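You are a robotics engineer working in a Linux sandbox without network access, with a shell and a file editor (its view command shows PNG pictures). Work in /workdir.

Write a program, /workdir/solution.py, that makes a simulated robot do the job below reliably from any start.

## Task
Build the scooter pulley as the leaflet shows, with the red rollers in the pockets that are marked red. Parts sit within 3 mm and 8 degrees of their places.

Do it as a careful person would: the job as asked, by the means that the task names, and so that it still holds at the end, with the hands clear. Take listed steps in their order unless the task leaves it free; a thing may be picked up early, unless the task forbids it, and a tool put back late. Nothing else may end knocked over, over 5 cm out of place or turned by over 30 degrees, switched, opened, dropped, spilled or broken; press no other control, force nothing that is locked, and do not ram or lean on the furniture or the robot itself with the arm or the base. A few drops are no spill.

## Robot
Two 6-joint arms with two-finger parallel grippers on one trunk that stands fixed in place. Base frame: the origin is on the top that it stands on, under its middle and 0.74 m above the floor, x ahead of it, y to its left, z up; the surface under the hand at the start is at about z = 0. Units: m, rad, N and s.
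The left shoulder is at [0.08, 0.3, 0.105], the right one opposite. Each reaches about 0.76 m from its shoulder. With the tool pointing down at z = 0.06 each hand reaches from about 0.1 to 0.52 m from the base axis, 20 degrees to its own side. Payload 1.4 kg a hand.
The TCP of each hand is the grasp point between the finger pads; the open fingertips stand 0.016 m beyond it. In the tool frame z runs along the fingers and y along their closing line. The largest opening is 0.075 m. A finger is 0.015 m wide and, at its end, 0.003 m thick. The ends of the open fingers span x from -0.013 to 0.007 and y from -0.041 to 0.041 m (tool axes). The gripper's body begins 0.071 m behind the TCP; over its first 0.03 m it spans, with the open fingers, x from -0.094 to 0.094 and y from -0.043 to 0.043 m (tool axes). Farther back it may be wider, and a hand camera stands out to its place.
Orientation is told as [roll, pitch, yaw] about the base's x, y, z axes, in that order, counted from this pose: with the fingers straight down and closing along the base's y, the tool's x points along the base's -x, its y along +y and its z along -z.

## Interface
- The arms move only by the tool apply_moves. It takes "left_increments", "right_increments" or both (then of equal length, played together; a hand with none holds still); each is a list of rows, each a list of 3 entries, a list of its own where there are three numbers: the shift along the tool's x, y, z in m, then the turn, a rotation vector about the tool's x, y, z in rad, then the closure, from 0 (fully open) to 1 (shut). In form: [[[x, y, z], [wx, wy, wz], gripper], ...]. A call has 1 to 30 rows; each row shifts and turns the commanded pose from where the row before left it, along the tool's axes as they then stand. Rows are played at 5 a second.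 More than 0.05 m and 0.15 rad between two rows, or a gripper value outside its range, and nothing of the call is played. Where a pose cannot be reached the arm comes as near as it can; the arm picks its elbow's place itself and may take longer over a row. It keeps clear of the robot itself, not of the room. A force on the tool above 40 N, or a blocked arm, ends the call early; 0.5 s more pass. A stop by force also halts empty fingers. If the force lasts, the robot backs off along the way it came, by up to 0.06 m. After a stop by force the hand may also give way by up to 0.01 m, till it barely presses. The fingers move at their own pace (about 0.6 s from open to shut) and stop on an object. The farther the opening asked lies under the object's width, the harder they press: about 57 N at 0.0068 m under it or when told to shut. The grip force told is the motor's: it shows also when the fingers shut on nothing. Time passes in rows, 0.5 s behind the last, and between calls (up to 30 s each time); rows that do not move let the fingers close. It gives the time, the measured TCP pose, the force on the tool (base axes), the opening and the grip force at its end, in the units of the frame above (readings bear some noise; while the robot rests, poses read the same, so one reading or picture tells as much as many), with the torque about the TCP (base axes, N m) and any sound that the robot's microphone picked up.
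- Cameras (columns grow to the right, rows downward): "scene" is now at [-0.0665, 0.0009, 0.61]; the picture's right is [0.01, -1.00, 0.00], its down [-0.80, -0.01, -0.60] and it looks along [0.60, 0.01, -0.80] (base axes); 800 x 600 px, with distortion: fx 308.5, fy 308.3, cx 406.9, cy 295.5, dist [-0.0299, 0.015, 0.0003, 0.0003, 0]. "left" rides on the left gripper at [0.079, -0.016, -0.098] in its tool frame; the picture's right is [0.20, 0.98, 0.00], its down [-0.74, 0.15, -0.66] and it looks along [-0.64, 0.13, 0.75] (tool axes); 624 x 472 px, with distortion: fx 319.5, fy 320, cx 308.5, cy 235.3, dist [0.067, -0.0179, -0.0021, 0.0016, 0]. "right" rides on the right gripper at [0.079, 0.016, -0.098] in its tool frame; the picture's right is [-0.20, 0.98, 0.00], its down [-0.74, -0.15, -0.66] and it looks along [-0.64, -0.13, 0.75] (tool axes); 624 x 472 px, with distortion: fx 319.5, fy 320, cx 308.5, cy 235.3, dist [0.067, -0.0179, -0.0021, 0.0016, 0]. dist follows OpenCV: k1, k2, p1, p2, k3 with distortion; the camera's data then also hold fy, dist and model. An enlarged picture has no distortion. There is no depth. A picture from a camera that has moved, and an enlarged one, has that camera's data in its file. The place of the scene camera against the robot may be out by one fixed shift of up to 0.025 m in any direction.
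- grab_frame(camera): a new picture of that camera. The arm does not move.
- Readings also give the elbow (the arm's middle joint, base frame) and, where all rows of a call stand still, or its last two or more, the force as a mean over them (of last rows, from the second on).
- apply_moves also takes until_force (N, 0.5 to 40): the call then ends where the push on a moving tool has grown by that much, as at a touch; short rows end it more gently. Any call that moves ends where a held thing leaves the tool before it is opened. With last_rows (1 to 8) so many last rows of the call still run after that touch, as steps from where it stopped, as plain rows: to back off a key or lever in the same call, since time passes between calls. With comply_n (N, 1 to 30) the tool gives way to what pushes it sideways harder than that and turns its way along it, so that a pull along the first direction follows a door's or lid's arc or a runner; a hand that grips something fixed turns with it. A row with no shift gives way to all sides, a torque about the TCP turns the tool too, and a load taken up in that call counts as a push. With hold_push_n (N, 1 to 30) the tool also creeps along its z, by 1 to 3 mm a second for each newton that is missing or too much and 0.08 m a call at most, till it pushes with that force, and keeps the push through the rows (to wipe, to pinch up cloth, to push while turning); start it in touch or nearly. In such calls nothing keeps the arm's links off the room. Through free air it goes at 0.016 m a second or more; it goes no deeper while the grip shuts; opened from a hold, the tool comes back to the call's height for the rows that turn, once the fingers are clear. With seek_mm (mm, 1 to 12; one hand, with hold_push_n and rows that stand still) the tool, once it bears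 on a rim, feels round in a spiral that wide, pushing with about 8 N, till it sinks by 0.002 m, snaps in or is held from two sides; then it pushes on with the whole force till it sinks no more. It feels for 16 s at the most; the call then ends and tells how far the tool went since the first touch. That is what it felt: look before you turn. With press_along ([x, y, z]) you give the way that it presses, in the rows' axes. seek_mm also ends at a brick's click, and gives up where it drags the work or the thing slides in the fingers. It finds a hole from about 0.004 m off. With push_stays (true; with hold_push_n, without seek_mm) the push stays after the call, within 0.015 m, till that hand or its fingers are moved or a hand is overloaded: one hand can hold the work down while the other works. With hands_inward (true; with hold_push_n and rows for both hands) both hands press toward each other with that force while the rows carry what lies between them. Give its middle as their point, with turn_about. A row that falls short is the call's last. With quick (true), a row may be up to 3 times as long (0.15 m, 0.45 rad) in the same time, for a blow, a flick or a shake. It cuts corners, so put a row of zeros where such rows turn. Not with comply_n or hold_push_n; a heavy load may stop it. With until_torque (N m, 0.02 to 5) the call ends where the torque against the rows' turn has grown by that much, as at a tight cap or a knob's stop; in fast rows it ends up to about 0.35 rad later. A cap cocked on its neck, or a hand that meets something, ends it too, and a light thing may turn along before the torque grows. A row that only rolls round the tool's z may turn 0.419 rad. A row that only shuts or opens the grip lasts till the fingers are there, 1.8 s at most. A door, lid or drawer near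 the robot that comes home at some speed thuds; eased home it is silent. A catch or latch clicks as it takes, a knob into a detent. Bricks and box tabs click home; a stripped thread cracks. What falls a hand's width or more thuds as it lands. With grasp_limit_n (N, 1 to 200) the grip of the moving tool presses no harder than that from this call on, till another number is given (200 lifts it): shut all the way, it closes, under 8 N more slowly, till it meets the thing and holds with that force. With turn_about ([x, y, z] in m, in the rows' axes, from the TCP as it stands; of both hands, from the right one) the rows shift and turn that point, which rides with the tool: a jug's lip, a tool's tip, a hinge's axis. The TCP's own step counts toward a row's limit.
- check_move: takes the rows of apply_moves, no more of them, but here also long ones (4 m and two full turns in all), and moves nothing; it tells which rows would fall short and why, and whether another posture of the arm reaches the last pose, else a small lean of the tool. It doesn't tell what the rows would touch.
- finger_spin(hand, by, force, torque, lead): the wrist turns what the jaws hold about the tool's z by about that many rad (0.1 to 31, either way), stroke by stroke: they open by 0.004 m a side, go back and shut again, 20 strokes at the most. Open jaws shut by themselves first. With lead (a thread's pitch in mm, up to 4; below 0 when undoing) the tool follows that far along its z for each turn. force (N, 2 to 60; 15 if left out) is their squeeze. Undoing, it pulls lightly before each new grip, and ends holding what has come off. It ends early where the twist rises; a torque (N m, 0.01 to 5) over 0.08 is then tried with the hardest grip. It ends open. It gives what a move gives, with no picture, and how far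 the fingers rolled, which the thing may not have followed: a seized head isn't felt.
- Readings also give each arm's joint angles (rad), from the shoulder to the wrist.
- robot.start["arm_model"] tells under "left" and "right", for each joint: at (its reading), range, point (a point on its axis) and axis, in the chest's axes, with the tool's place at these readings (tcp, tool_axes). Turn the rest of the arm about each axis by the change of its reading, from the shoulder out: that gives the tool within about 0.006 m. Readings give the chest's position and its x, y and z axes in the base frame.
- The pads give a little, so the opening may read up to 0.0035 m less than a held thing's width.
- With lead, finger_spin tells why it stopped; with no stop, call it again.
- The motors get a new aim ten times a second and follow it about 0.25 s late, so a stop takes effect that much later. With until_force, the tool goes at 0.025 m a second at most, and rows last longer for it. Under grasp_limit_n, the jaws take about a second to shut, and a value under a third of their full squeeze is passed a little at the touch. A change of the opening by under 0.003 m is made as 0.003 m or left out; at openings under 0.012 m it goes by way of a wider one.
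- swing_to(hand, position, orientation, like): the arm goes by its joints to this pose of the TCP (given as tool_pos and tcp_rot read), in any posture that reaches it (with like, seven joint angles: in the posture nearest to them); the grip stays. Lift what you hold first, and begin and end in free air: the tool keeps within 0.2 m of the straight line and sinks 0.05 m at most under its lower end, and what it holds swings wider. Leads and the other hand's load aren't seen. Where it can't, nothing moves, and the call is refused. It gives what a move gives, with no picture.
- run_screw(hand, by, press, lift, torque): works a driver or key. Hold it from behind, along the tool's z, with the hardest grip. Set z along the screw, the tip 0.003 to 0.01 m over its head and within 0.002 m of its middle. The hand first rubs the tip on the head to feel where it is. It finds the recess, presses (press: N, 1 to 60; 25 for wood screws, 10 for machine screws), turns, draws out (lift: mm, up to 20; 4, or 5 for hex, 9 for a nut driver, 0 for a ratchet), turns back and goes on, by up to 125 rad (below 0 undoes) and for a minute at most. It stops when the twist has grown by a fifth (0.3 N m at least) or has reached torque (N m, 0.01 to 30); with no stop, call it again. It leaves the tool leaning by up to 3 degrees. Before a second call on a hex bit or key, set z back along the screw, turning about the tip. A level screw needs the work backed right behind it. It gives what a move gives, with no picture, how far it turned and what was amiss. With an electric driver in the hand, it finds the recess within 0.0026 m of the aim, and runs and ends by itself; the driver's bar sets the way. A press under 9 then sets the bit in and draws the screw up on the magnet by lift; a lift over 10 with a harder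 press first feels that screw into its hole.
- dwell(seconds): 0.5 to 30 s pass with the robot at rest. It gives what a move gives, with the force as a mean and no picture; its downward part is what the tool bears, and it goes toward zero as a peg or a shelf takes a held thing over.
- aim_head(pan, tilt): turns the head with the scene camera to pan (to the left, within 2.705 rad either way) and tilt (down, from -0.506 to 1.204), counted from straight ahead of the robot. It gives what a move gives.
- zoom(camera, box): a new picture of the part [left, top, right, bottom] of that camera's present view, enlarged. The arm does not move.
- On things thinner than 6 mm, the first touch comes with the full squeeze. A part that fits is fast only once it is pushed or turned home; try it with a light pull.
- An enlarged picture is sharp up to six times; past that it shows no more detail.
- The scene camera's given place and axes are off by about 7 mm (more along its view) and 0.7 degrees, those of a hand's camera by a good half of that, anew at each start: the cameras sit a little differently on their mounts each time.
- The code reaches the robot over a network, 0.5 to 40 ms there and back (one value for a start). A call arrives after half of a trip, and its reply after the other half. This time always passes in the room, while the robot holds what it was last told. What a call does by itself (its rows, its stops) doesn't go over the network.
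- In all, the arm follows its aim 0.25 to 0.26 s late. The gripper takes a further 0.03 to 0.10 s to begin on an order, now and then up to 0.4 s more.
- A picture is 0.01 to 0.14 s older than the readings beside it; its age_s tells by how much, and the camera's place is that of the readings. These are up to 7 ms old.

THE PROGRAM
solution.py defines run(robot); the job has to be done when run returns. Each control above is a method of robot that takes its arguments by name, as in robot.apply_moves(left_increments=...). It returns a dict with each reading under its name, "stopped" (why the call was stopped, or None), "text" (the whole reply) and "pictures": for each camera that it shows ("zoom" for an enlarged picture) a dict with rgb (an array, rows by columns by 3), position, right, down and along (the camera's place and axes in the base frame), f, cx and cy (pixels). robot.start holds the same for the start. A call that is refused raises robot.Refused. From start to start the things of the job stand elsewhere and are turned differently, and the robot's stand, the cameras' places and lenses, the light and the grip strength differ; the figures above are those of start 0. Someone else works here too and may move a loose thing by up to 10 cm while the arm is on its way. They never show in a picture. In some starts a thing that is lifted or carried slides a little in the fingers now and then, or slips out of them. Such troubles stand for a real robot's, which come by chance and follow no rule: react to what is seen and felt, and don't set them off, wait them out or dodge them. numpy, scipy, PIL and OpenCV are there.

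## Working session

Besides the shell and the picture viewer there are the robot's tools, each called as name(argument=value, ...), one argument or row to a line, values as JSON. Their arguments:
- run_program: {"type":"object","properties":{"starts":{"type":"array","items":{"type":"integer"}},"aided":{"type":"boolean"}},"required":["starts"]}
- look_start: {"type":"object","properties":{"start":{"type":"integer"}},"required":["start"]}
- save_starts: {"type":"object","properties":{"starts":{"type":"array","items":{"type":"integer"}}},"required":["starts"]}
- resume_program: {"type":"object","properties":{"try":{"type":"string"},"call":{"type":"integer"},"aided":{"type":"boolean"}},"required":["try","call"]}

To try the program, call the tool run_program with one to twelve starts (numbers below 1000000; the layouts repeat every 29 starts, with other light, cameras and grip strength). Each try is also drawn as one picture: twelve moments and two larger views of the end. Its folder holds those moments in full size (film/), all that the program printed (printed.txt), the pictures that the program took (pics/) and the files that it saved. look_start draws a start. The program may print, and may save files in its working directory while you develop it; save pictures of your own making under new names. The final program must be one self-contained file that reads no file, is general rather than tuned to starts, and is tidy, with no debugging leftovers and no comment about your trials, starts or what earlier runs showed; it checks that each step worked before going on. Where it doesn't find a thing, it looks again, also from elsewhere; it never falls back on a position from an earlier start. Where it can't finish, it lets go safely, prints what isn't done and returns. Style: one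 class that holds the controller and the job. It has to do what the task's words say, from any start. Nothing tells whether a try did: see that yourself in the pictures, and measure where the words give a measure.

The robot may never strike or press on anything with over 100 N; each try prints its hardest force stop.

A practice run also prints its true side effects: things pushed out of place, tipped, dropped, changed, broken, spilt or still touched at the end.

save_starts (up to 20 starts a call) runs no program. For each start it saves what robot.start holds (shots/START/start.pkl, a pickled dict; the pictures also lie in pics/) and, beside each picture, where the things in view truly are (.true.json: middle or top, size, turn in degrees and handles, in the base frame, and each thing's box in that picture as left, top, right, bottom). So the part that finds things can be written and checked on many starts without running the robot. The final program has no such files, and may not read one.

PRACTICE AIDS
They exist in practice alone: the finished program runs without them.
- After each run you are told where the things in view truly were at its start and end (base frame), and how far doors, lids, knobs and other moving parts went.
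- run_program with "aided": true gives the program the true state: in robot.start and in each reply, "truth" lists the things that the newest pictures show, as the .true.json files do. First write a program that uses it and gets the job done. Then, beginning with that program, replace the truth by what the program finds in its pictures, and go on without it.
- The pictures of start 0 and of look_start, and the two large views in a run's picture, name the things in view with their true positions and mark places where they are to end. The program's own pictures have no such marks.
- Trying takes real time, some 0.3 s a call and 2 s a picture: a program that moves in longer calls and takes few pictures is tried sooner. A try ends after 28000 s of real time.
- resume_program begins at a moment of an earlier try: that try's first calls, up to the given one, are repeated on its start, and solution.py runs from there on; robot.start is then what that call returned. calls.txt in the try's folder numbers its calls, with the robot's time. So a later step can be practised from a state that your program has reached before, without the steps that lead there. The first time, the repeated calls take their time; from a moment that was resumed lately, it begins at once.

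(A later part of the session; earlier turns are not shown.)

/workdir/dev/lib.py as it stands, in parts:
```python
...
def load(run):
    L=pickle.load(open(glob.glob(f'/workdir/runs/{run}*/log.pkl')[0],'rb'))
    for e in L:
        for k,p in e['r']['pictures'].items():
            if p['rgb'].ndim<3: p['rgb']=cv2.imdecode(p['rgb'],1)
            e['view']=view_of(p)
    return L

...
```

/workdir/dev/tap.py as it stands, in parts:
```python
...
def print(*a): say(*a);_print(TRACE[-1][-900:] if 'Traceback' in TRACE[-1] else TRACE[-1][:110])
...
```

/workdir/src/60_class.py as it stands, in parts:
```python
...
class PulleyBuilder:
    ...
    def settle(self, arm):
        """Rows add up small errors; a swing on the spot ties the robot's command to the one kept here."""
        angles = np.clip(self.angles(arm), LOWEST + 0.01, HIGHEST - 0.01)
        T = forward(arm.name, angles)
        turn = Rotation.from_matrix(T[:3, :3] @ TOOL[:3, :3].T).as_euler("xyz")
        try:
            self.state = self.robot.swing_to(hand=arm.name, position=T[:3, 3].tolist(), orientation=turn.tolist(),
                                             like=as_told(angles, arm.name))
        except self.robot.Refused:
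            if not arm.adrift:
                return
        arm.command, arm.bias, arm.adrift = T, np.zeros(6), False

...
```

run_program(
  starts=[200,201,202,203,204,205,206,207,208,209,210,211],
)

```text
start 200: the program ran to its end; ended at 550 s after 336 calls; force stops 0; side effects: none; picture: runs/039_start200/film.png
truly, at the start (base frame, m): red roller middle [0.205, 0.031, 0.024], turned -41.0 degrees; yellow roller middle [0.37, 0.219, 0.024], turned -41.0 degrees; red roller middle [0.169, -0.011, 0.024], turned -41.0 degrees; yellow roller middle [0.406, 0.26, 0.024], turned -41.0 degrees; red roller middle [0.133, -0.052, 0.024], turned -41.0 degrees; yellow roller middle [0.443, 0.301, 0.024], turned -41.0 degrees; pulley boss middle [0.313, -0.124, 0.029], turned -56.0 degrees; ramp plate middle [0.533, 0.222, 0.03], turned -131.0 degrees; guide shoe middle [0.328, -0.09, 0.023], turned -119.0 degrees; guide shoe middle [0.487, 0.046, 0.023], turned -36.0 degrees; guide shoe middle [0.176, -0.111, 0.023], turned 87.0 degrees; pulley sheave middle [0.337, 0.082, 0.037], turned -131.0 degrees; pulley board middle [0.352, 0.068, 0.015], turned -131.0 degrees; leaflet middle [0.533, -0.115, 0.133], turned -131.0 degrees
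truly, at the end (base frame, m): yellow roller middle [0.354, 0.1, 0.034], turned 47.0 degrees; yellow roller middle [0.312, 0.087, 0.034], turned 168.0 degrees; yellow roller middle [0.344, 0.056, 0.034], turned -73.0 degrees; pulley boss middle [0.337, 0.081, 0.029], turned -62.0 degrees; ramp plate middle [0.336, 0.081, 0.051], turned -133.0 degrees; guide shoe middle [0.327, 0.042, 0.049], turned -103.0 degrees; guide shoe middle [0.375, 0.093, 0.049], turned 16.0 degrees; guide shoe middle [0.307, 0.109, 0.049], turned 137.0 degrees
The pulley is built.

start 201: the program ran to its end; ended at 1045 s after 611 calls; force stops 0; side effects: none; picture: runs/039_start201/film.png
truly, at the start (base frame, m): red roller middle [0.409, 0.02, 0.024], turned -90.0 degrees; yellow roller middle [0.659, 0.019, 0.024], turned -90.0 degrees; red roller middle [0.354, 0.02, 0.024], turned -90.0 degrees; yellow roller middle [0.714, 0.018, 0.024], turned -90.0 degrees; red roller middle [0.299, 0.02, 0.024], turned -90.0 degrees; yellow roller middle [0.769, 0.018, 0.024], turned -90.0 degrees; pulley boss middle [0.348, -0.186, 0.029], turned 110.0 degrees; ramp plate middle [0.768, -0.102, 0.03], turned 180.0 degrees; guide shoe middle [0.385, -0.104, 0.023], turned -39.0 degrees; guide shoe middle [0.602, -0.196, 0.023], turned 142.0 degrees; guide shoe middle [0.22, -0.061, 0.023], turned 56.0 degrees; leaflet middle [0.536, -0.323, 0.133], turned 180.0 degrees; pulley board middle [0.534, -0.066, 0.015], turned 180.0 degrees; pulley sheave middle [0.534, -0.046, 0.037], turned 180.0 degrees
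truly, at the end (base frame, m): yellow roller middle [0.493, -0.043, 0.034], turned 57.0 degrees; yellow roller middle [0.496, 0.001, 0.034], turned 117.0 degrees; red roller middle [0.481, -0.02, 0.034], turned -3.0 degrees; pulley boss middle [0.507, -0.022, 0.029], turned -80.0 degrees; ramp plate middle [0.506, -0.021, 0.051], turned 58.0 degrees; guide shoe middle [0.541, -0.044, 0.049], turned -33.0 degrees; guide shoe middle [0.47, -0.04, 0.049], turned -152.0 degrees; guide shoe middle [0.509, 0.019, 0.049], turned 87.0 degrees; leaflet middle [0.536, -0.323, 0.133], turned 180.0 degrees; pulley board middle [0.507, -0.041, 0.015], turned 180.0 degrees; pulley sheave middle [0.507, -0.022, 0.037], turned 177.0 degrees
Setback: the red roller is no longer where it was seen
The pulley is built.

start 202: the program ran to its end; ended at 581 s after 336 calls; force stops 0; side effects: none; picture: runs/039_start202/film.png
truly, at the start (base frame, m): red roller middle [0.201, 0.034, 0.024], turned -42.0 degrees; yellow roller middle [0.369, 0.22, 0.024], turned -42.0 degrees; red roller middle [0.164, -0.006, 0.024], turned -42.0 degrees; yellow roller middle [0.405, 0.261, 0.024], turned -42.0 degrees; red roller middle [0.127, -0.047, 0.024], turned -42.0 degrees; yellow roller middle [0.442, 0.302, 0.024], turned -42.0 degrees; pulley boss middle [0.5, 0.075, 0.029], turned 100.0 degrees; ramp plate middle [0.532, 0.221, 0.03], turned -132.0 degrees; guide shoe middle [0.256, -0.081, 0.023], turned -134.0 degrees; guide shoe middle [0.391, 0.188, 0.023], turned -153.0 degrees; guide shoe middle [0.149, -0.071, 0.023], turned 121.0 degrees; pulley sheave middle [0.333, 0.084, 0.037], turned -132.0 degrees; pulley board middle [0.348, 0.07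, 0.015], turned -132.0 degrees; leaflet middle [0.537, -0.1, 0.133], turned -132.0 degrees
truly, at the end (base frame, m): yellow roller middle [0.308, 0.088, 0.034], turned -11.0 degrees; yellow roller middle [0.342, 0.059, 0.034], turned -71.0 degrees; yellow roller middle [0.351, 0.103, 0.034], turned -132.0 degrees; pulley boss middle [0.333, 0.084, 0.029], turned 96.0 degrees; ramp plate middle [0.334, 0.084, 0.051], turned -131.0 degrees; guide shoe middle [0.372, 0.097, 0.049], turned 18.0 degrees; guide shoe middle [0.326, 0.044, 0.049], turned -101.0 degrees; guide shoe middle [0.303, 0.11, 0.049], turned 138.0 degrees
Setback: the yellow roller is no longer where it was seen
The pulley is built.

start 203: the program ran to its end; ended at 618 s after 370 calls; force stops 0; side effects: none; picture: runs/039_start203/film.png
truly, at the start (base frame, m): red roller middle [0.206, 0.031, 0.024], turned -40.0 degrees; yellow roller middle [0.365, 0.224, 0.024], turned -40.0 degrees; red roller middle [0.171, -0.011, 0.024], turned -40.0 degrees; yellow roller middle [0.4, 0.267, 0.024], turned -40.0 degrees; red roller middle [0.136, -0.053, 0.024], turned -40.0 degrees; yellow roller middle [0.435, 0.309, 0.024], turned -40.0 degrees; pulley boss middle [0.476, 0.033, 0.029], turned 7.0 degrees; ramp plate middle [0.528, 0.232, 0.03], turned -130.0 degrees; guide shoe middle [0.201, -0.049, 0.023], turned 131.0 degrees; guide shoe middle [0.375, -0.1, 0.023], turned 52.0 degrees; guide shoe middle [0.222, -0.165, 0.023], turned 139.0 degrees; pulley sheave middle [0.336, 0.086, 0.037], turned -130.0 degrees; pulley board middle [0.351, 0.073, 0.015], turned -130.0 degrees; leaflet middle [0.548, -0.089, 0.133], turned -130.0 degrees
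truly, at the end (base frame, m): yellow roller middle [0.346, 0.062, 0.034], turned -69.0 degrees; yellow roller middle [0.311, 0.089, 0.034], turned -8.0 degrees; yellow roller middle [0.351, 0.106, 0.034], turned 52.0 degrees; pulley boss middle [0.336, 0.086, 0.029], turned 4.0 degrees; ramp plate middle [0.335, 0.086, 0.051], turned -128.0 degrees; guide shoe middle [0.304, 0.111, 0.049], turned 142.0 degrees; guide shoe middle [0.33, 0.046, 0.049], turned -98.0 degrees; guide shoe middle [0.374, 0.101, 0.049], turned 21.0 degrees
Setback: the red roller is no longer where it was seen
The pulley is built.

start 204: the program ran to its end; ended at 1168 s after 674 calls; force stops 0; side effects: none; picture: runs/039_start204/film.png
truly, at the start (base frame, m): red roller middle [0.383, 0.01, 0.024], turned -91.0 degrees; yellow roller middle [0.633, 0.004, 0.024], turned -91.0 degrees; red roller middle [0.328, 0.011, 0.024], turned -91.0 degrees; yellow roller middle [0.688, 0.002, 0.024], turned -91.0 degrees; red roller middle [0.273, 0.012, 0.024], turned -91.0 degrees; yellow roller middle [0.743, 0.001, 0.024], turned -91.0 degrees; pulley boss middle [0.363, -0.131, 0.029], turned -87.0 degrees; ramp plate middle [0.74, -0.119, 0.03], turned 179.0 degrees; guide shoe middle [0.381, -0.204, 0.023], turned -97.0 degrees; guide shoe middle [0.622, -0.139, 0.023], turned 145.0 degrees; guide shoe middle [0.2, -0.093, 0.023], turned 52.0 degrees; leaflet middle [0.526, -0.333, 0.133], turned 179.0 degrees; pulley board middle [0.506, -0.079, 0.015], turned 179.0 degrees; pulley sheave middle [0.507, -0.059, 0.037], turned 179.0 degrees
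truly, at the end (base frame, m): yellow roller middle [0.492, -0.08, 0.034], turned 57.0 degrees; yellow roller middle [0.532, -0.06, 0.034], turned -3.0 degrees; yellow roller middle [0.495, -0.035, 0.034], turned -64.0 degrees; pulley boss middle [0.506, -0.058, 0.029], turned -109.0 degrees; ramp plate middle [0.506, -0.059, 0.051], turned 176.0 degrees; guide shoe middle [0.509, -0.019, 0.049], turned 86.0 degrees; guide shoe middle [0.539, -0.081, 0.049], turned -33.0 degrees; guide shoe middle [0.47, -0.076, 0.049], turned -154.0 degrees; leaflet middle [0.526, -0.333, 0.133], turned 179.0 degrees; pulley board middle [0.506, -0.079, 0.015], turned 179.0 degrees; pulley sheave middle [0.506, -0.059, 0.037], turned 176.0 degrees
Setback: the red roller is no longer where it was seen
Setback: the guide shoe does not go into its seat
The pulley is built.

start 205: the program ran to its end; ended at 594 s after 350 calls; force stops 0; side effects: none; picture: runs/039_start205/film.png
truly, at the start (base frame, m): red roller middle [0.281, 0.131, 0.024], turned -50.0 degrees; yellow roller middle [0.472, 0.293, 0.024], turned -50.0 degrees; red roller middle [0.239, 0.096, 0.024], turned -50.0 degrees; yellow roller middle [0.514, 0.329, 0.024], turned -50.0 degrees; red roller middle [0.197, 0.06, 0.024], turned -50.0 degrees; yellow roller middle [0.556, 0.364, 0.024], turned -50.0 degrees; pulley boss middle [0.386, 0.008, 0.029], turned -102.0 degrees; ramp plate middle [0.633, 0.272, 0.03], turned -140.0 degrees; guide shoe middle [0.432, 0.055, 0.023], turned -140.0 degrees; guide shoe middle [0.504, 0.069, 0.023], turned -173.0 degrees; guide shoe middle [0.274, -0.108, 0.023], turned -169.0 degrees; pulley sheave middle [0.419, 0.162, 0.037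], turned -140.0 degrees; pulley board middle [0.432, 0.147, 0.015], turned -140.0 degrees; leaflet middle [0.596, -0.047, 0.133], turned -140.0 degrees
truly, at the end (base frame, m): yellow roller middle [0.395, 0.171, 0.034], turned 162.0 degrees; yellow roller middle [0.423, 0.137, 0.034], turned -80.0 degrees; yellow roller middle [0.439, 0.179, 0.034], turned 41.0 degrees; pulley boss middle [0.419, 0.162, 0.029], turned -109.0 degrees; ramp plate middle [0.418, 0.162, 0.051], turned -20.0 degrees; guide shoe middle [0.405, 0.124, 0.049], turned -110.0 degrees; guide shoe middle [0.392, 0.193, 0.049], turned 129.0 degrees; guide shoe middle [0.459, 0.169, 0.049], turned 10.0 degrees
The pulley is built.

start 206: the program ran to its end; ended at 595 s after 342 calls; force stops 0; side effects: none; picture: runs/039_start206/film.png
truly, at the start (base frame, m): red roller middle [0.27, 0.136, 0.024], turned -47.0 degrees; yellow roller middle [0.453, 0.306, 0.024], turned -47.0 degrees; red roller middle [0.23, 0.099, 0.024], turned -47.0 degrees; yellow roller middle [0.494, 0.344, 0.024], turned -47.0 degrees; red roller middle [0.189, 0.061, 0.024], turned -47.0 degrees; yellow roller middle [0.534, 0.381, 0.024], turned -47.0 degrees; pulley boss middle [0.368, 0.04, 0.029], turned -26.0 degrees; ramp plate middle [0.616, 0.293, 0.03], turned -137.0 degrees; guide shoe middle [0.337, -0.05, 0.023], turned -169.0 degrees; guide shoe middle [0.451, 0.007, 0.023], turned 166.0 degrees; guide shoe middle [0.249, -0.088, 0.023], turned 155.0 degrees; pulley sheave middle [0.406, 0.173, 0.037], turned -137.0 degrees; pulley board middle [0.42, 0.159, 0.015], turned -137.0 degrees; leaflet middle [0.559, -0.064, 0.133], turned -138.0 degrees
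truly, at the end (base frame, m): yellow roller middle [0.412, 0.148, 0.034], turned -77.0 degrees; yellow roller middle [0.425, 0.191, 0.034], turned 43.0 degrees; yellow roller middle [0.382, 0.181, 0.034], turned -18.0 degrees; pulley boss middle [0.406, 0.173, 0.029], turned -33.0 degrees; ramp plate middle [0.407, 0.174, 0.051], turned -138.0 degrees; guide shoe middle [0.394, 0.135, 0.049], turned -107.0 degrees; guide shoe middle [0.445, 0.183, 0.049], turned 12.0 degrees; guide shoe middle [0.379, 0.203, 0.049], turned 133.0 degrees
Setback: the yellow roller is no longer where it was seen
The pulley is built.

start 207: the program ran to its end; ended at 503 s after 309 calls; force stops 0; side effects: none; picture: runs/039_start207/film.png
truly, at the start (base frame, m): red roller middle [0.252, 0.12, 0.024], turned -1.0 degrees; yellow roller middle [0.257, 0.37, 0.024], turned -1.0 degrees; red roller middle [0.251, 0.065, 0.024], turned -1.0 degrees; yellow roller middle [0.259, 0.425, 0.024], turned -1.0 degrees; red roller middle [0.25, 0.01, 0.024], turned -1.0 degrees; yellow roller middle [0.26, 0.48, 0.024], turned -1.0 degrees; pulley boss middle [0.41, 0.401, 0.029], turned -145.0 degrees; ramp plate middle [0.38, 0.478, 0.03], turned -91.0 degrees; guide shoe middle [0.418, 0.093, 0.023], turned -96.0 degrees; guide shoe middle [0.471, 0.204, 0.023], turned -92.0 degrees; guide shoe middle [0.404, 0.015, 0.023], turned 122.0 degrees; pulley sheave middle [0.32, 0.244, 0.037], turned -91.0 degrees; pulley board middle [0.34, 0.243, 0.015], turned -91.0 degrees
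truly, at the end (base frame, m): yellow roller middle [0.342, 0.231, 0.034], turned -30.0 degrees; yellow roller middle [0.321, 0.27, 0.034], turned 87.0 degrees; pulley boss middle [0.32, 0.244, 0.029], turned -151.0 degrees; ramp plate middle [0.321, 0.244, 0.051], turned -91.0 degrees; guide shoe middle [0.341, 0.278, 0.049], turned 59.0 degrees; guide shoe middle [0.34, 0.209, 0.049], turned -62.0 degrees; guide shoe middle [0.279, 0.245, 0.049], turned 178.0 degrees
The pulley is built.

start 208: the program ran to its end; ended at 556 s after 351 calls; force stops 0; side effects: none; picture: runs/039_start208/film.png
truly, at the start (base frame, m): red roller middle [0.278, 0.125, 0.024], turned -46.0 degrees; yellow roller middle [0.456, 0.3, 0.024], turned -46.0 degrees; red roller middle [0.238, 0.087, 0.024], turned -46.0 degrees; yellow roller middle [0.496, 0.339, 0.024], turned -46.0 degrees; red roller middle [0.199, 0.048, 0.024], turned -46.0 degrees; yellow roller middle [0.535, 0.377, 0.024], turned -46.0 degrees; pulley boss middle [0.485, 0.22, 0.029], turned 75.0 degrees; ramp plate middle [0.619, 0.291, 0.03], turned -136.0 degrees; guide shoe middle [0.617, 0.181, 0.023], turned -7.0 degrees; guide shoe middle [0.446, -0.002, 0.023], turned -179.0 degrees; guide shoe middle [0.212, -0.027, 0.023], turned 91.0 degrees; pulley sheave middle [0.413, 0.166, 0.037], turned -136.0 degrees; pulley board middle [0.427, 0.152, 0.015], turned -136.0 degrees; leaflet middle [0.628, -0.019, 0.133], turned -136.0 degrees
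truly, at the end (base frame, m): yellow roller middle [0.389, 0.173, 0.034], turned 160.0 degrees; yellow roller middle [0.433, 0.182, 0.034], turned 40.0 degrees; yellow roller middle [0.418, 0.141, 0.034], turned -79.0 degrees; pulley boss middle [0.413, 0.166, 0.029], turned 75.0 degrees; ramp plate middle [0.413, 0.165, 0.051], turned -139.0 degrees; guide shoe middle [0.453, 0.173, 0.049], turned 11.0 degrees; guide shoe middle [0.386, 0.196, 0.049], turned 130.0 degrees; guide shoe middle [0.4, 0.127, 0.049], turned -109.0 degrees
The pulley is built.

start 209: the program ran to its end; ended at 567 s after 379 calls; force stops 0; side effects: none; picture: runs/039_start209/film.png
truly, at the start (base frame, m): red roller middle [0.207, 0.149, 0.024], turned 2.0 degrees; yellow roller middle [0.197, 0.399, 0.024], turned 2.0 degrees; red roller middle [0.209, 0.094, 0.024], turned 2.0 degrees; yellow roller middle [0.195, 0.454, 0.024], turned 2.0 degrees; red roller middle [0.211, 0.039, 0.024], turned 2.0 degrees; yellow roller middle [0.193, 0.509, 0.024], turned 2.0 degrees; pulley boss middle [0.42, 0.165, 0.029], turned -43.0 degrees; ramp plate middle [0.313, 0.514, 0.03], turned -88.0 degrees; guide shoe middle [0.332, 0.188, 0.023], turned -24.0 degrees; guide shoe middle [0.347, 0.398, 0.023], turned -155.0 degrees; guide shoe middle [0.405, 0.053, 0.023], turned -43.0 degrees; pulley sheave middle [0.267, 0.277, 0.037], turned -88.0 degrees; pulley board middle [0.287, 0.278, 0.015], turned -88.0 degrees; leaflet middle [0.542, 0.288, 0.133], turned -88.0 degrees
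truly, at the end (base frame, m): yellow roller middle [0.246, 0.262, 0.034], turned -148.0 degrees; yellow roller middle [0.29, 0.264, 0.034], turned -29.0 degrees; yellow roller middle [0.266, 0.302, 0.034], turned 92.0 degrees; pulley boss middle [0.267, 0.276, 0.029], turned -41.0 degrees; ramp plate middle [0.268, 0.276, 0.051], turned -88.0 degrees; guide shoe middle [0.286, 0.311, 0.049], turned 62.0 degrees; guide shoe middle [0.227, 0.275, 0.049], turned -178.0 degrees; guide shoe middle [0.289, 0.242, 0.049], turned -59.0 degrees; pulley sheave middle [0.267, 0.276, 0.037], turned -88.0 degrees; pulley board middle [0.287, 0.278, 0.015], turned -88.0 degrees
The pulley is built.

start 210: the program ran to its end; ended at 613 s after 366 calls; force stops 0; side effects: none; picture: runs/039_start210/film.png
truly, at the start (base frame, m): red roller middle [0.262, 0.093, 0.024], turned -43.0 degrees; yellow roller middle [0.434, 0.274, 0.024], turned -43.0 degrees; red roller middle [0.225, 0.053, 0.024], turned -43.0 degrees; yellow roller middle [0.472, 0.315, 0.024], turned -43.0 degrees; red roller middle [0.187, 0.013, 0.024], turned -43.0 degrees; yellow roller middle [0.509, 0.355, 0.024], turned -43.0 degrees; pulley boss middle [0.313, 0.041, 0.029], turned 162.0 degrees; ramp plate middle [0.597, 0.272, 0.03], turned -133.0 degrees; guide shoe middle [0.563, 0.101, 0.023], turned -84.0 degrees; guide shoe middle [0.358, -0.088, 0.023], turned -43.0 degrees; guide shoe middle [0.276, -0.139, 0.023], turned 39.0 degrees; pulley sheave middle [0.396, 0.139, 0.037], turned -133.0 degrees; pulley board middle [0.41, 0.125, 0.015], turned -133.0 degrees; leaflet middle [0.595, -0.05, 0.133], turned -133.0 degrees
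truly, at the end (base frame, m): yellow roller middle [0.371, 0.145, 0.034], turned 164.0 degrees; yellow roller middle [0.414, 0.157, 0.034], turned -135.0 degrees; yellow roller middle [0.402, 0.114, 0.034], turned -74.0 degrees; pulley boss middle [0.395, 0.139, 0.029], turned 169.0 degrees; ramp plate middle [0.396, 0.138, 0.051], turned -135.0 degrees; guide shoe middle [0.366, 0.167, 0.049], turned 134.0 degrees; guide shoe middle [0.434, 0.149, 0.049], turned 15.0 degrees; guide shoe middle [0.385, 0.099, 0.049], turned -105.0 degrees
Setback: a move ended early: stopped in row 4 (left hand): the held thing left the tool; the commanded pose is now the measured one
The pulley is built.

start 211: the program ran to its end; ended at 565 s after 340 calls; force stops 0; side effects: none; picture: runs/039_start211/film.png
truly, at the start (base frame, m): red roller middle [0.252, 0.085, 0.024], turned -42.0 degrees; yellow roller middle [0.419, 0.271, 0.024], turned -42.0 degrees; red roller middle [0.215, 0.045, 0.024], turned -42.0 degrees; yellow roller middle [0.456, 0.312, 0.024], turned -42.0 degrees; red roller middle [0.179, 0.004, 0.024], turned -42.0 degrees; yellow roller middle [0.493, 0.353, 0.024], turned -42.0 degrees; pulley boss middle [0.273, -0.018, 0.029], turned 173.0 degrees; ramp plate middle [0.582, 0.273, 0.03], turned -132.0 degrees; guide shoe middle [0.527, 0.075, 0.023], turned 93.0 degrees; guide shoe middle [0.332, 0.004, 0.023], turned 93.0 degrees; guide shoe middle [0.316, -0.12, 0.023], turned -91.0 degrees; pulley sheave middle [0.384, 0.135, 0.037], turned -132.0 degrees; pulley board middle [0.399, 0.121, 0.015], turned -132.0 degrees; leaflet middle [0.575, -0.066, 0.133], turned -132.0 degrees
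truly, at the end (base frame, m): yellow roller middle [0.392, 0.109, 0.034], turned -73.0 degrees; yellow roller middle [0.36, 0.14, 0.034], turned 167.0 degrees; yellow roller middle [0.402, 0.153, 0.034], turned 46.0 degrees; pulley boss middle [0.384, 0.135, 0.029], turned 173.0 degrees; ramp plate middle [0.384, 0.135, 0.051], turned -13.0 degrees; guide shoe middle [0.423, 0.146, 0.049], turned 17.0 degrees; guide shoe middle [0.355, 0.162, 0.049], turned 137.0 degrees; guide shoe middle [0.375, 0.095, 0.049], turned -103.0 degrees
Setback: a move ended early: stopped in row 9 (left hand): the held thing left the tool; the commanded pose is now the measured one
The pulley is built.
```

```bash
cd /workdir && ls runs/039_start200 runs/039_start200/film && ls runs/039_start200/pics | head -8 && ls runs/039_start200/pics | wc -l && sed -n 1,12p runs/039_start200/calls.txt && cat dev/verdict.py && cat dev/zooms.py
```

```text
runs/039_start200:
calls.txt
film
film.png
pics
printed.txt
solution.py

runs/039_start200/film:
00_0s.png
01_39s.png
02_67s.png
03_84s.png
04_110s.png
05_149s.png
06_193s.png
07_249s.png
08_316s.png
09_376s.png
10_468s.png
11_550s.png
000_left.json
000_left.png
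000_right.json
000_right.png
000_scene.json
000_scene.png
001_zoom.json
001_zoom.png
186
1 0.1 s zoom
2 7.8 s apply_moves
3 8.6 s swing_to
4 15.4 s apply_moves
5 17.9 s apply_moves
6 18.6 s swing_to
7 18.7 s zoom
8 18.7 s zoom
9 18.8 s zoom
10 31.7 s grab_frame
11 38.9 s apply_moves
12 41.2 s apply_moves
# verdict.py run : from the truth in an aided log: last seen state of each pocket, and of boss, plate and shoes; sounds
exec(open('/workdir/dev/lib.py').read())
for f in sorted(glob.glob(f'/workdir/runs/{int(sys.argv[1]):03d}_*/log2.pkl')):
    L,F=pickle.load(open(f,'rb'));sh=None;last={};sounds=[];force=0;first=None
    for n,e in enumerate(L):
        r=e['r'] or {}
        sounds+=[(n,l) for l in r.get('text','').split('\n') if 'sound' in l or 'heard' in l or 'thud' in l]
        force=max([force]+[np.linalg.norm(r[k]) for k in r if k.endswith('contact_force')])
        t=r.get('truth') or []
        sh=next((x for x in t if 'sheave' in x['name']),sh);first=first or sh
        for x in t:
            if not sh: continue
            p=rz(-np.radians(sh['yaw']))@(np.array(x['centre'])-sh['centre'])*1e3;p[2]=x['centre'][2]*1e3;a=np.degrees(np.arctan2(p[1],p[0]));y=x['yaw']-sh['yaw']
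            if np.hypot(*p[:2])>52: continue
            w=lambda v,m:abs((v+m/2)%m-m/2)
            if 'roller' in x['name']: k=round(a/60)%6;key='RY'[k%2]+str(k);home=rz(k*np.pi/3)@[25.2,0,34];turn=max(w(y-60*k,180),abs(x['tilt']-90))+99*(x['name'][0]!='ry'[k%2])
            elif 'shoe' in x['name']: k=round((a-30)/120)%3;key='S'+str(k);home=rz(np.radians(30+120*k))@[40.5,0,49];turn=max(w(y-30-120*k,360),x['tilt'])
            elif 'plate' in x['name']: key='P';home=[0,0,50.5];turn=max(w(y,120),x['tilt'])
            elif 'boss' in x['name']: key='B';home=[0,0,29];turn=w(x['tilt'],180)
            else: continue
            last[key]=(np.linalg.norm(p-home),turn,n)
    bad={k:v for k,v in last.items() if v[0]>2.2 or v[1]>6}
    print(f.split('/')[-2],'OK' if len(last)==11 and not bad else ('CHECK',sorted(last),bad),'worst %.1f mm %.0f deg'%(max([v[0] for v in last.values()]+[0]),max([v[1] for v in last.values()]+[0])),'sheave turned',sh['yaw']-first['yaw'],'force %.0f'%force,sounds[:3])
# zooms.py run start n n n ... : montage of pictures with the best rated fit drawn
exec(open('/workdir/dev/lib.py').read())
L,F=load2(*sys.argv[1:3]);ims=[]
ns=list(map(int,sys.argv[3:]))
if not ns: print([(n,e['kw']['camera'][0]) for n,e in enumerate(L) if e['name']=='zoom'].__repr__().replace(' ','').replace("'",''));sys.exit()
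for n in ns:
    v=pic(L,n);im=v.rgb.copy();fs=[f for f in F if f['call']==n and f['tag']=='rate']
    if fs:
        f=max(fs,key=lambda f:f['q']);p,a=seen_outline(v,SHAPES[f['name']],f['seen'],None,.001)
        for u,w in np.round(project(v,apply(f['seen'],p))).astype(int): cv2.circle(im,(u,w),1,(0,255,0),-1)
    im=cv2.resize(im,(468,354),interpolation=cv2.INTER_AREA);cv2.putText(im,f"{n} {f['q']:.2f}" if fs else str(n),(4,16),0,.55,(255,255,255),2);ims.append(im)
mont(ims,'/tmp/m.png',3)
```

View /workdir/runs/039_start201/film.png

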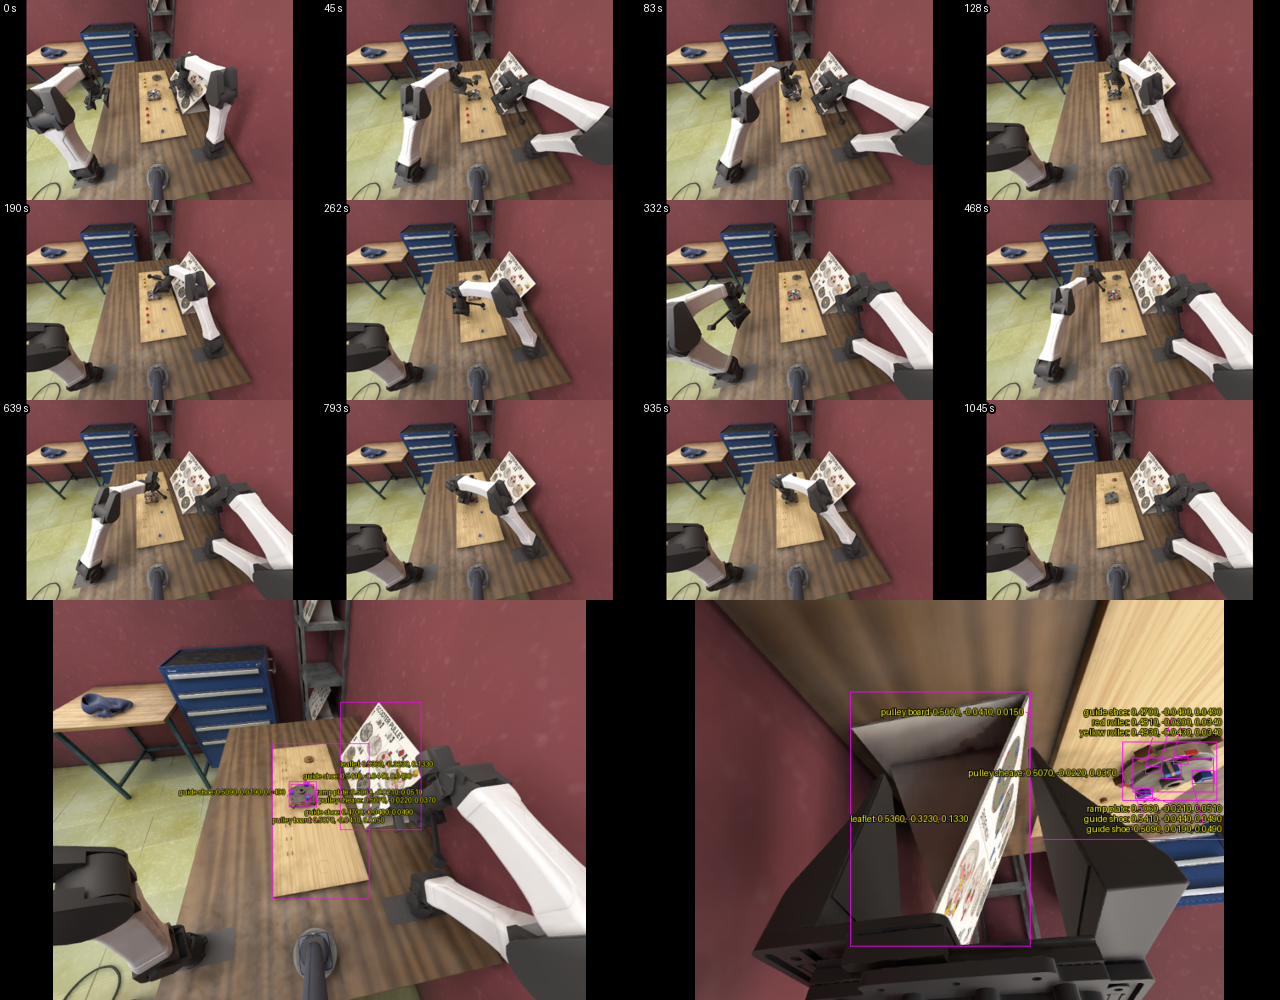

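```bash
cd /workdir && cat > dev/proof.py <<'EOF'
# proof.py run : for each try, the hand picture with six seated rollers (before the plate) and the last hand picture
import sys,glob,json,cv2,numpy as np
def blobs(m):
    n,_,s,_=cv2.connectedComponentsWithStats(cv2.morphologyEx(m.astype(np.uint8),cv2.MORPH_OPEN,np.ones((5,5),np.uint8)))
    return sorted(s[1:,4],reverse=True)+[0,0,0]
A,B=[],[]
for d in sorted(glob.glob(f'/workdir/runs/{int(sys.argv[1]):03d}_*')):
    fs=sorted(glob.glob(d+'/pics/*_zoom.png'));best=[]
    for f in fs:
        j=json.load(open(f[:-4]+'.json'))
        if j['position'][2]>0.45: continue
        im=cv2.imread(f);h=cv2.cvtColor(im,cv2.COLOR_BGR2HSV).astype(int)
        r=blobs(((h[...,0]<9)|(h[...,0]>170))&(h[...,1]>130)&(h[...,2]>60));y=blobs((h[...,0]>17)&(h[...,0]<36)&(h[...,1]>165)&(h[...,2]>70))
        best.append((min(r[2],y[2]),f))
    top=max(s for s,f in best);f=[f for s,f in best if s>0.6*top][-1]
    for L,g in((A,f),(B,best[-1][1])):
        im=cv2.resize(cv2.imread(g),(400,302),interpolation=cv2.INTER_AREA);cv2.putText(im,d.split('start')[-1]+' #'+g.split('/')[-1][:3],(4,18),0,.6,(255,255,255),2);L.append(im)
for L,n in((A,'a'),(B,'b')):
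    while len(L)%4:L.append(0*L[0])
    cv2.imwrite(f'/tmp/proof_{n}.png',np.vstack([np.hstack(L[i:i+4]) for i in range(0,len(L),4)]))
EOF
cat runs/039_start200/pics/001_zoom.json | head -c 400; python dev/proof.py 39
```

```text
{"position": [-0.0799, 0.0166, 0.5986], "right": [0.2037, -0.979, 0.0], "down": [-0.8553, -0.1779, -0.4867], "along": [0.4765, 0.0991, -0.8736], "f": 2240.6, "cx": 366.2, "cy": 574.3, "age_s": 0.029}
```

View /tmp/proof_a.png

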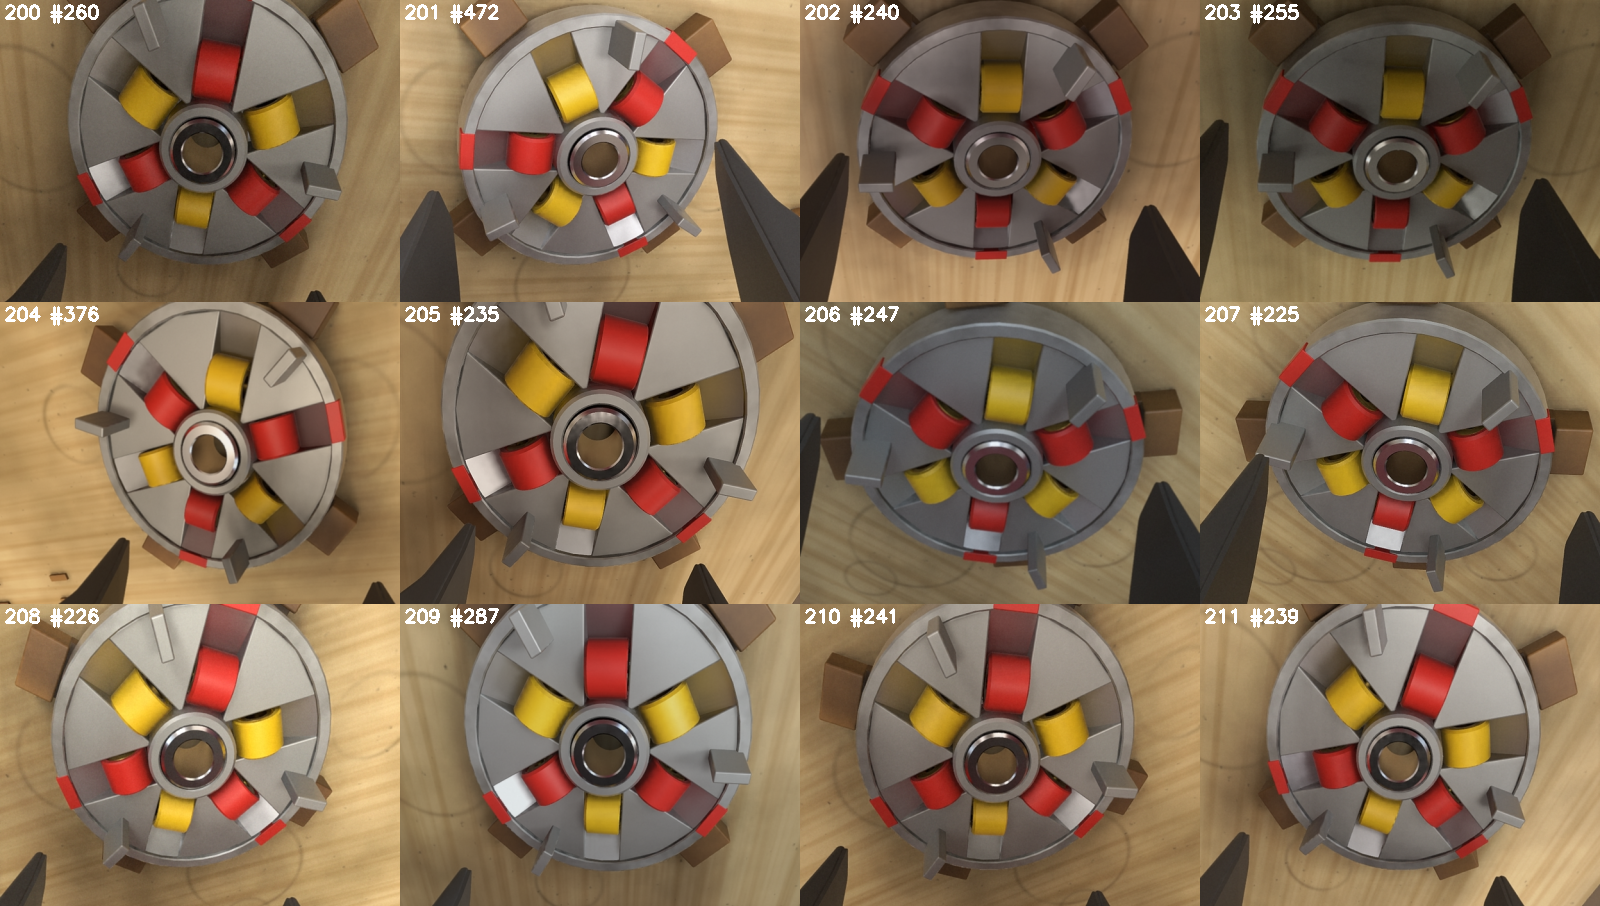

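View /tmp/proof_b.png

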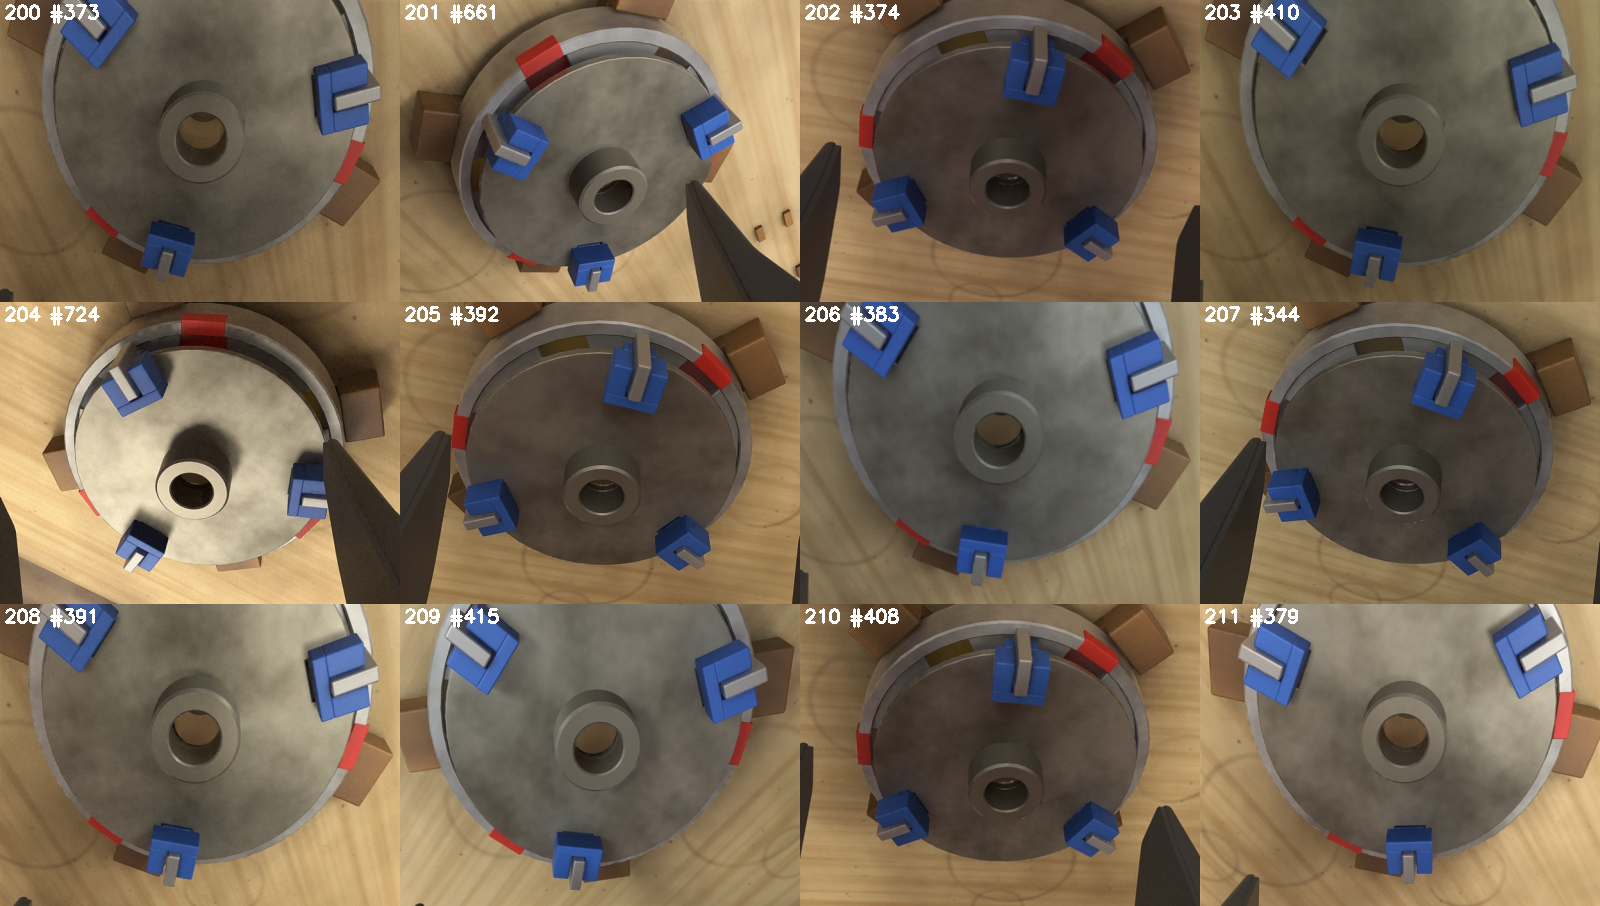

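```bash
cd /workdir && cat > dev/measure.py <<'EOF'
# measure.py file : lines "start sheave_x sheave_y sheave_yaw | kind x y z yaw; ..." (mm, deg) -> worst offsets from the seats
import sys,numpy as np
w=lambda v,m:(v+m/2)%m-m/2
for line in open(sys.argv[1]):
    head,rest=line.split('|');s,sx,sy,syaw=map(float,head.split());P=[(p.split()[0],*map(float,p.split()[1:])) for p in rest.split(';')]
    turned=np.mean([w(y-syaw,60) for k,_,_,_,y in P if k in 'RY']);yaw=syaw+turned;D=[];A=[]
    for k,x,y,z,t in P:
        p=complex(x-sx,y-sy)*np.exp(-1j*np.radians(yaw));a=np.degrees(np.angle(p));t-=yaw
        if k in 'RY': j=round(a/60);h,hz,e=25.2*np.exp(1j*j*np.pi/3),34,abs(w(t-60*j,180))+99*(k!='RY'[j%2])
        elif k=='S': j=30+120*round((a-30)/120);h,hz,e=40.5*np.exp(1j*np.radians(j)),49,abs(w(t-j,360))
        elif k=='P': h,hz,e=0,51,abs(w(t,120))
        else: h,hz,e=0,29,0
        D.append(np.hypot(abs(p-h),z-hz));A.append(e)
    print(int(s),''.join(p[0] for p in P),'worst %.1f mm %.1f deg'%(max(D),max(A)),'sheave turned %.0f'%turned)
EOF
cat > /tmp/end39.txt <<'EOF'
200 337 82 -131 | Y 354 100 34 47;Y 312 87 34 168;Y 344 56 34 -73;B 337 81 29 0;P 336 81 51 -133;S 327 42 49 -103;S 375 93 49 16;S 307 109 49 137
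201 507 -22 177 | Y 493 -43 34 57;Y 496 1 34 117;R 481 -20 34 -3;B 507 -22 29 0;P 506 -21 51 58;S 541 -44 49 -33;S 470 -40 49 -152;S 509 19 49 87
202 333 84 -132 | Y 308 88 34 -11;Y 342 59 34 -71;Y 351 103 34 -132;B 333 84 29 0;P 334 84 51 -131;S 372 97 49 18;S 326 44 49 -101;S 303 110 49 138
203 336 86 -130 | Y 346 62 34 -69;Y 311 89 34 -8;Y 351 106 34 52;B 336 86 29 0;P 335 86 51 -128;S 304 111 49 142;S 330 46 49 -98;S 374 101 49 21
204 506 -59 176 | Y 492 -80 34 57;Y 532 -60 34 -3;Y 495 -35 34 -64;B 506 -58 29 0;P 506 -59 51 176;S 509 -19 49 86;S 539 -81 49 -33;S 470 -76 49 -154
205 419 162 -140 | Y 395 171 34 162;Y 423 137 34 -80;Y 439 179 34 41;B 419 162 29 0;P 418 162 51 -20;S 405 124 49 -110;S 392 193 49 129;S 459 169 49 10
206 406 173 -137 | Y 412 148 34 -77;Y 425 191 34 43;Y 382 181 34 -18;B 406 173 29 0;P 407 174 51 -138;S 394 135 49 -107;S 445 183 49 12;S 379 203 49 133
207 320 244 -91 | Y 342 231 34 -30;Y 321 270 34 87;B 320 244 29 0;P 321 244 51 -91;S 341 278 49 59;S 340 209 49 -62;S 279 245 49 178
208 413 166 -136 | Y 389 173 34 160;Y 433 182 34 40;Y 418 141 34 -79;B 413 166 29 0;P 413 165 51 -139;S 453 173 49 11;S 386 196 49 130;S 400 127 49 -109
209 267 276 -88 | Y 246 262 34 -148;Y 290 264 34 -29;Y 266 302 34 92;B 267 276 29 0;P 268 276 51 -88;S 286 311 49 62;S 227 275 49 -178;S 289 242 49 -59
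210 396 139 -133 | Y 371 145 34 164;Y 414 157 34 -135;Y 402 114 34 -74;B 395 139 29 0;P 396 138 51 -135;S 366 167 49 134;S 434 149 49 15;S 385 99 49 -105
211 384 135 -132 | Y 392 109 34 -73;Y 360 140 34 167;Y 402 153 34 46;B 384 135 29 0;P 384 135 51 -13;S 423 146 49 17;S 355 162 49 137;S 375 95 49 -103
EOF
python dev/measure.py /tmp/end39.txt
```

```text
200 YYYBPSSS worst 2.0 mm 1.3 deg sheave turned -2
201 YYRBPSSS worst 1.4 mm 1.0 deg sheave turned 0
202 YYYBPSSS worst 1.5 mm 0.7 deg sheave turned 1
203 YYYBPSSS worst 1.0 mm 0.7 deg sheave turned 2
204 YYYBPSSS worst 1.5 mm 0.7 deg sheave turned 1
205 YYYBPSSS worst 1.1 mm 2.0 deg sheave turned 1
206 YYYBPSSS worst 1.4 mm 0.7 deg sheave turned -0
207 YYBPSSS worst 1.0 mm 1.5 deg sheave turned -0
208 YYYBPSSS worst 1.5 mm 0.7 deg sheave turned -4
209 YYYBPSSS worst 1.0 mm 0.7 deg sheave turned -0
210 YYYBPSSS worst 1.5 mm 1.0 deg sheave turned -2
211 YYYBPSSS worst 2.0 mm 0.7 deg sheave turned -1
```

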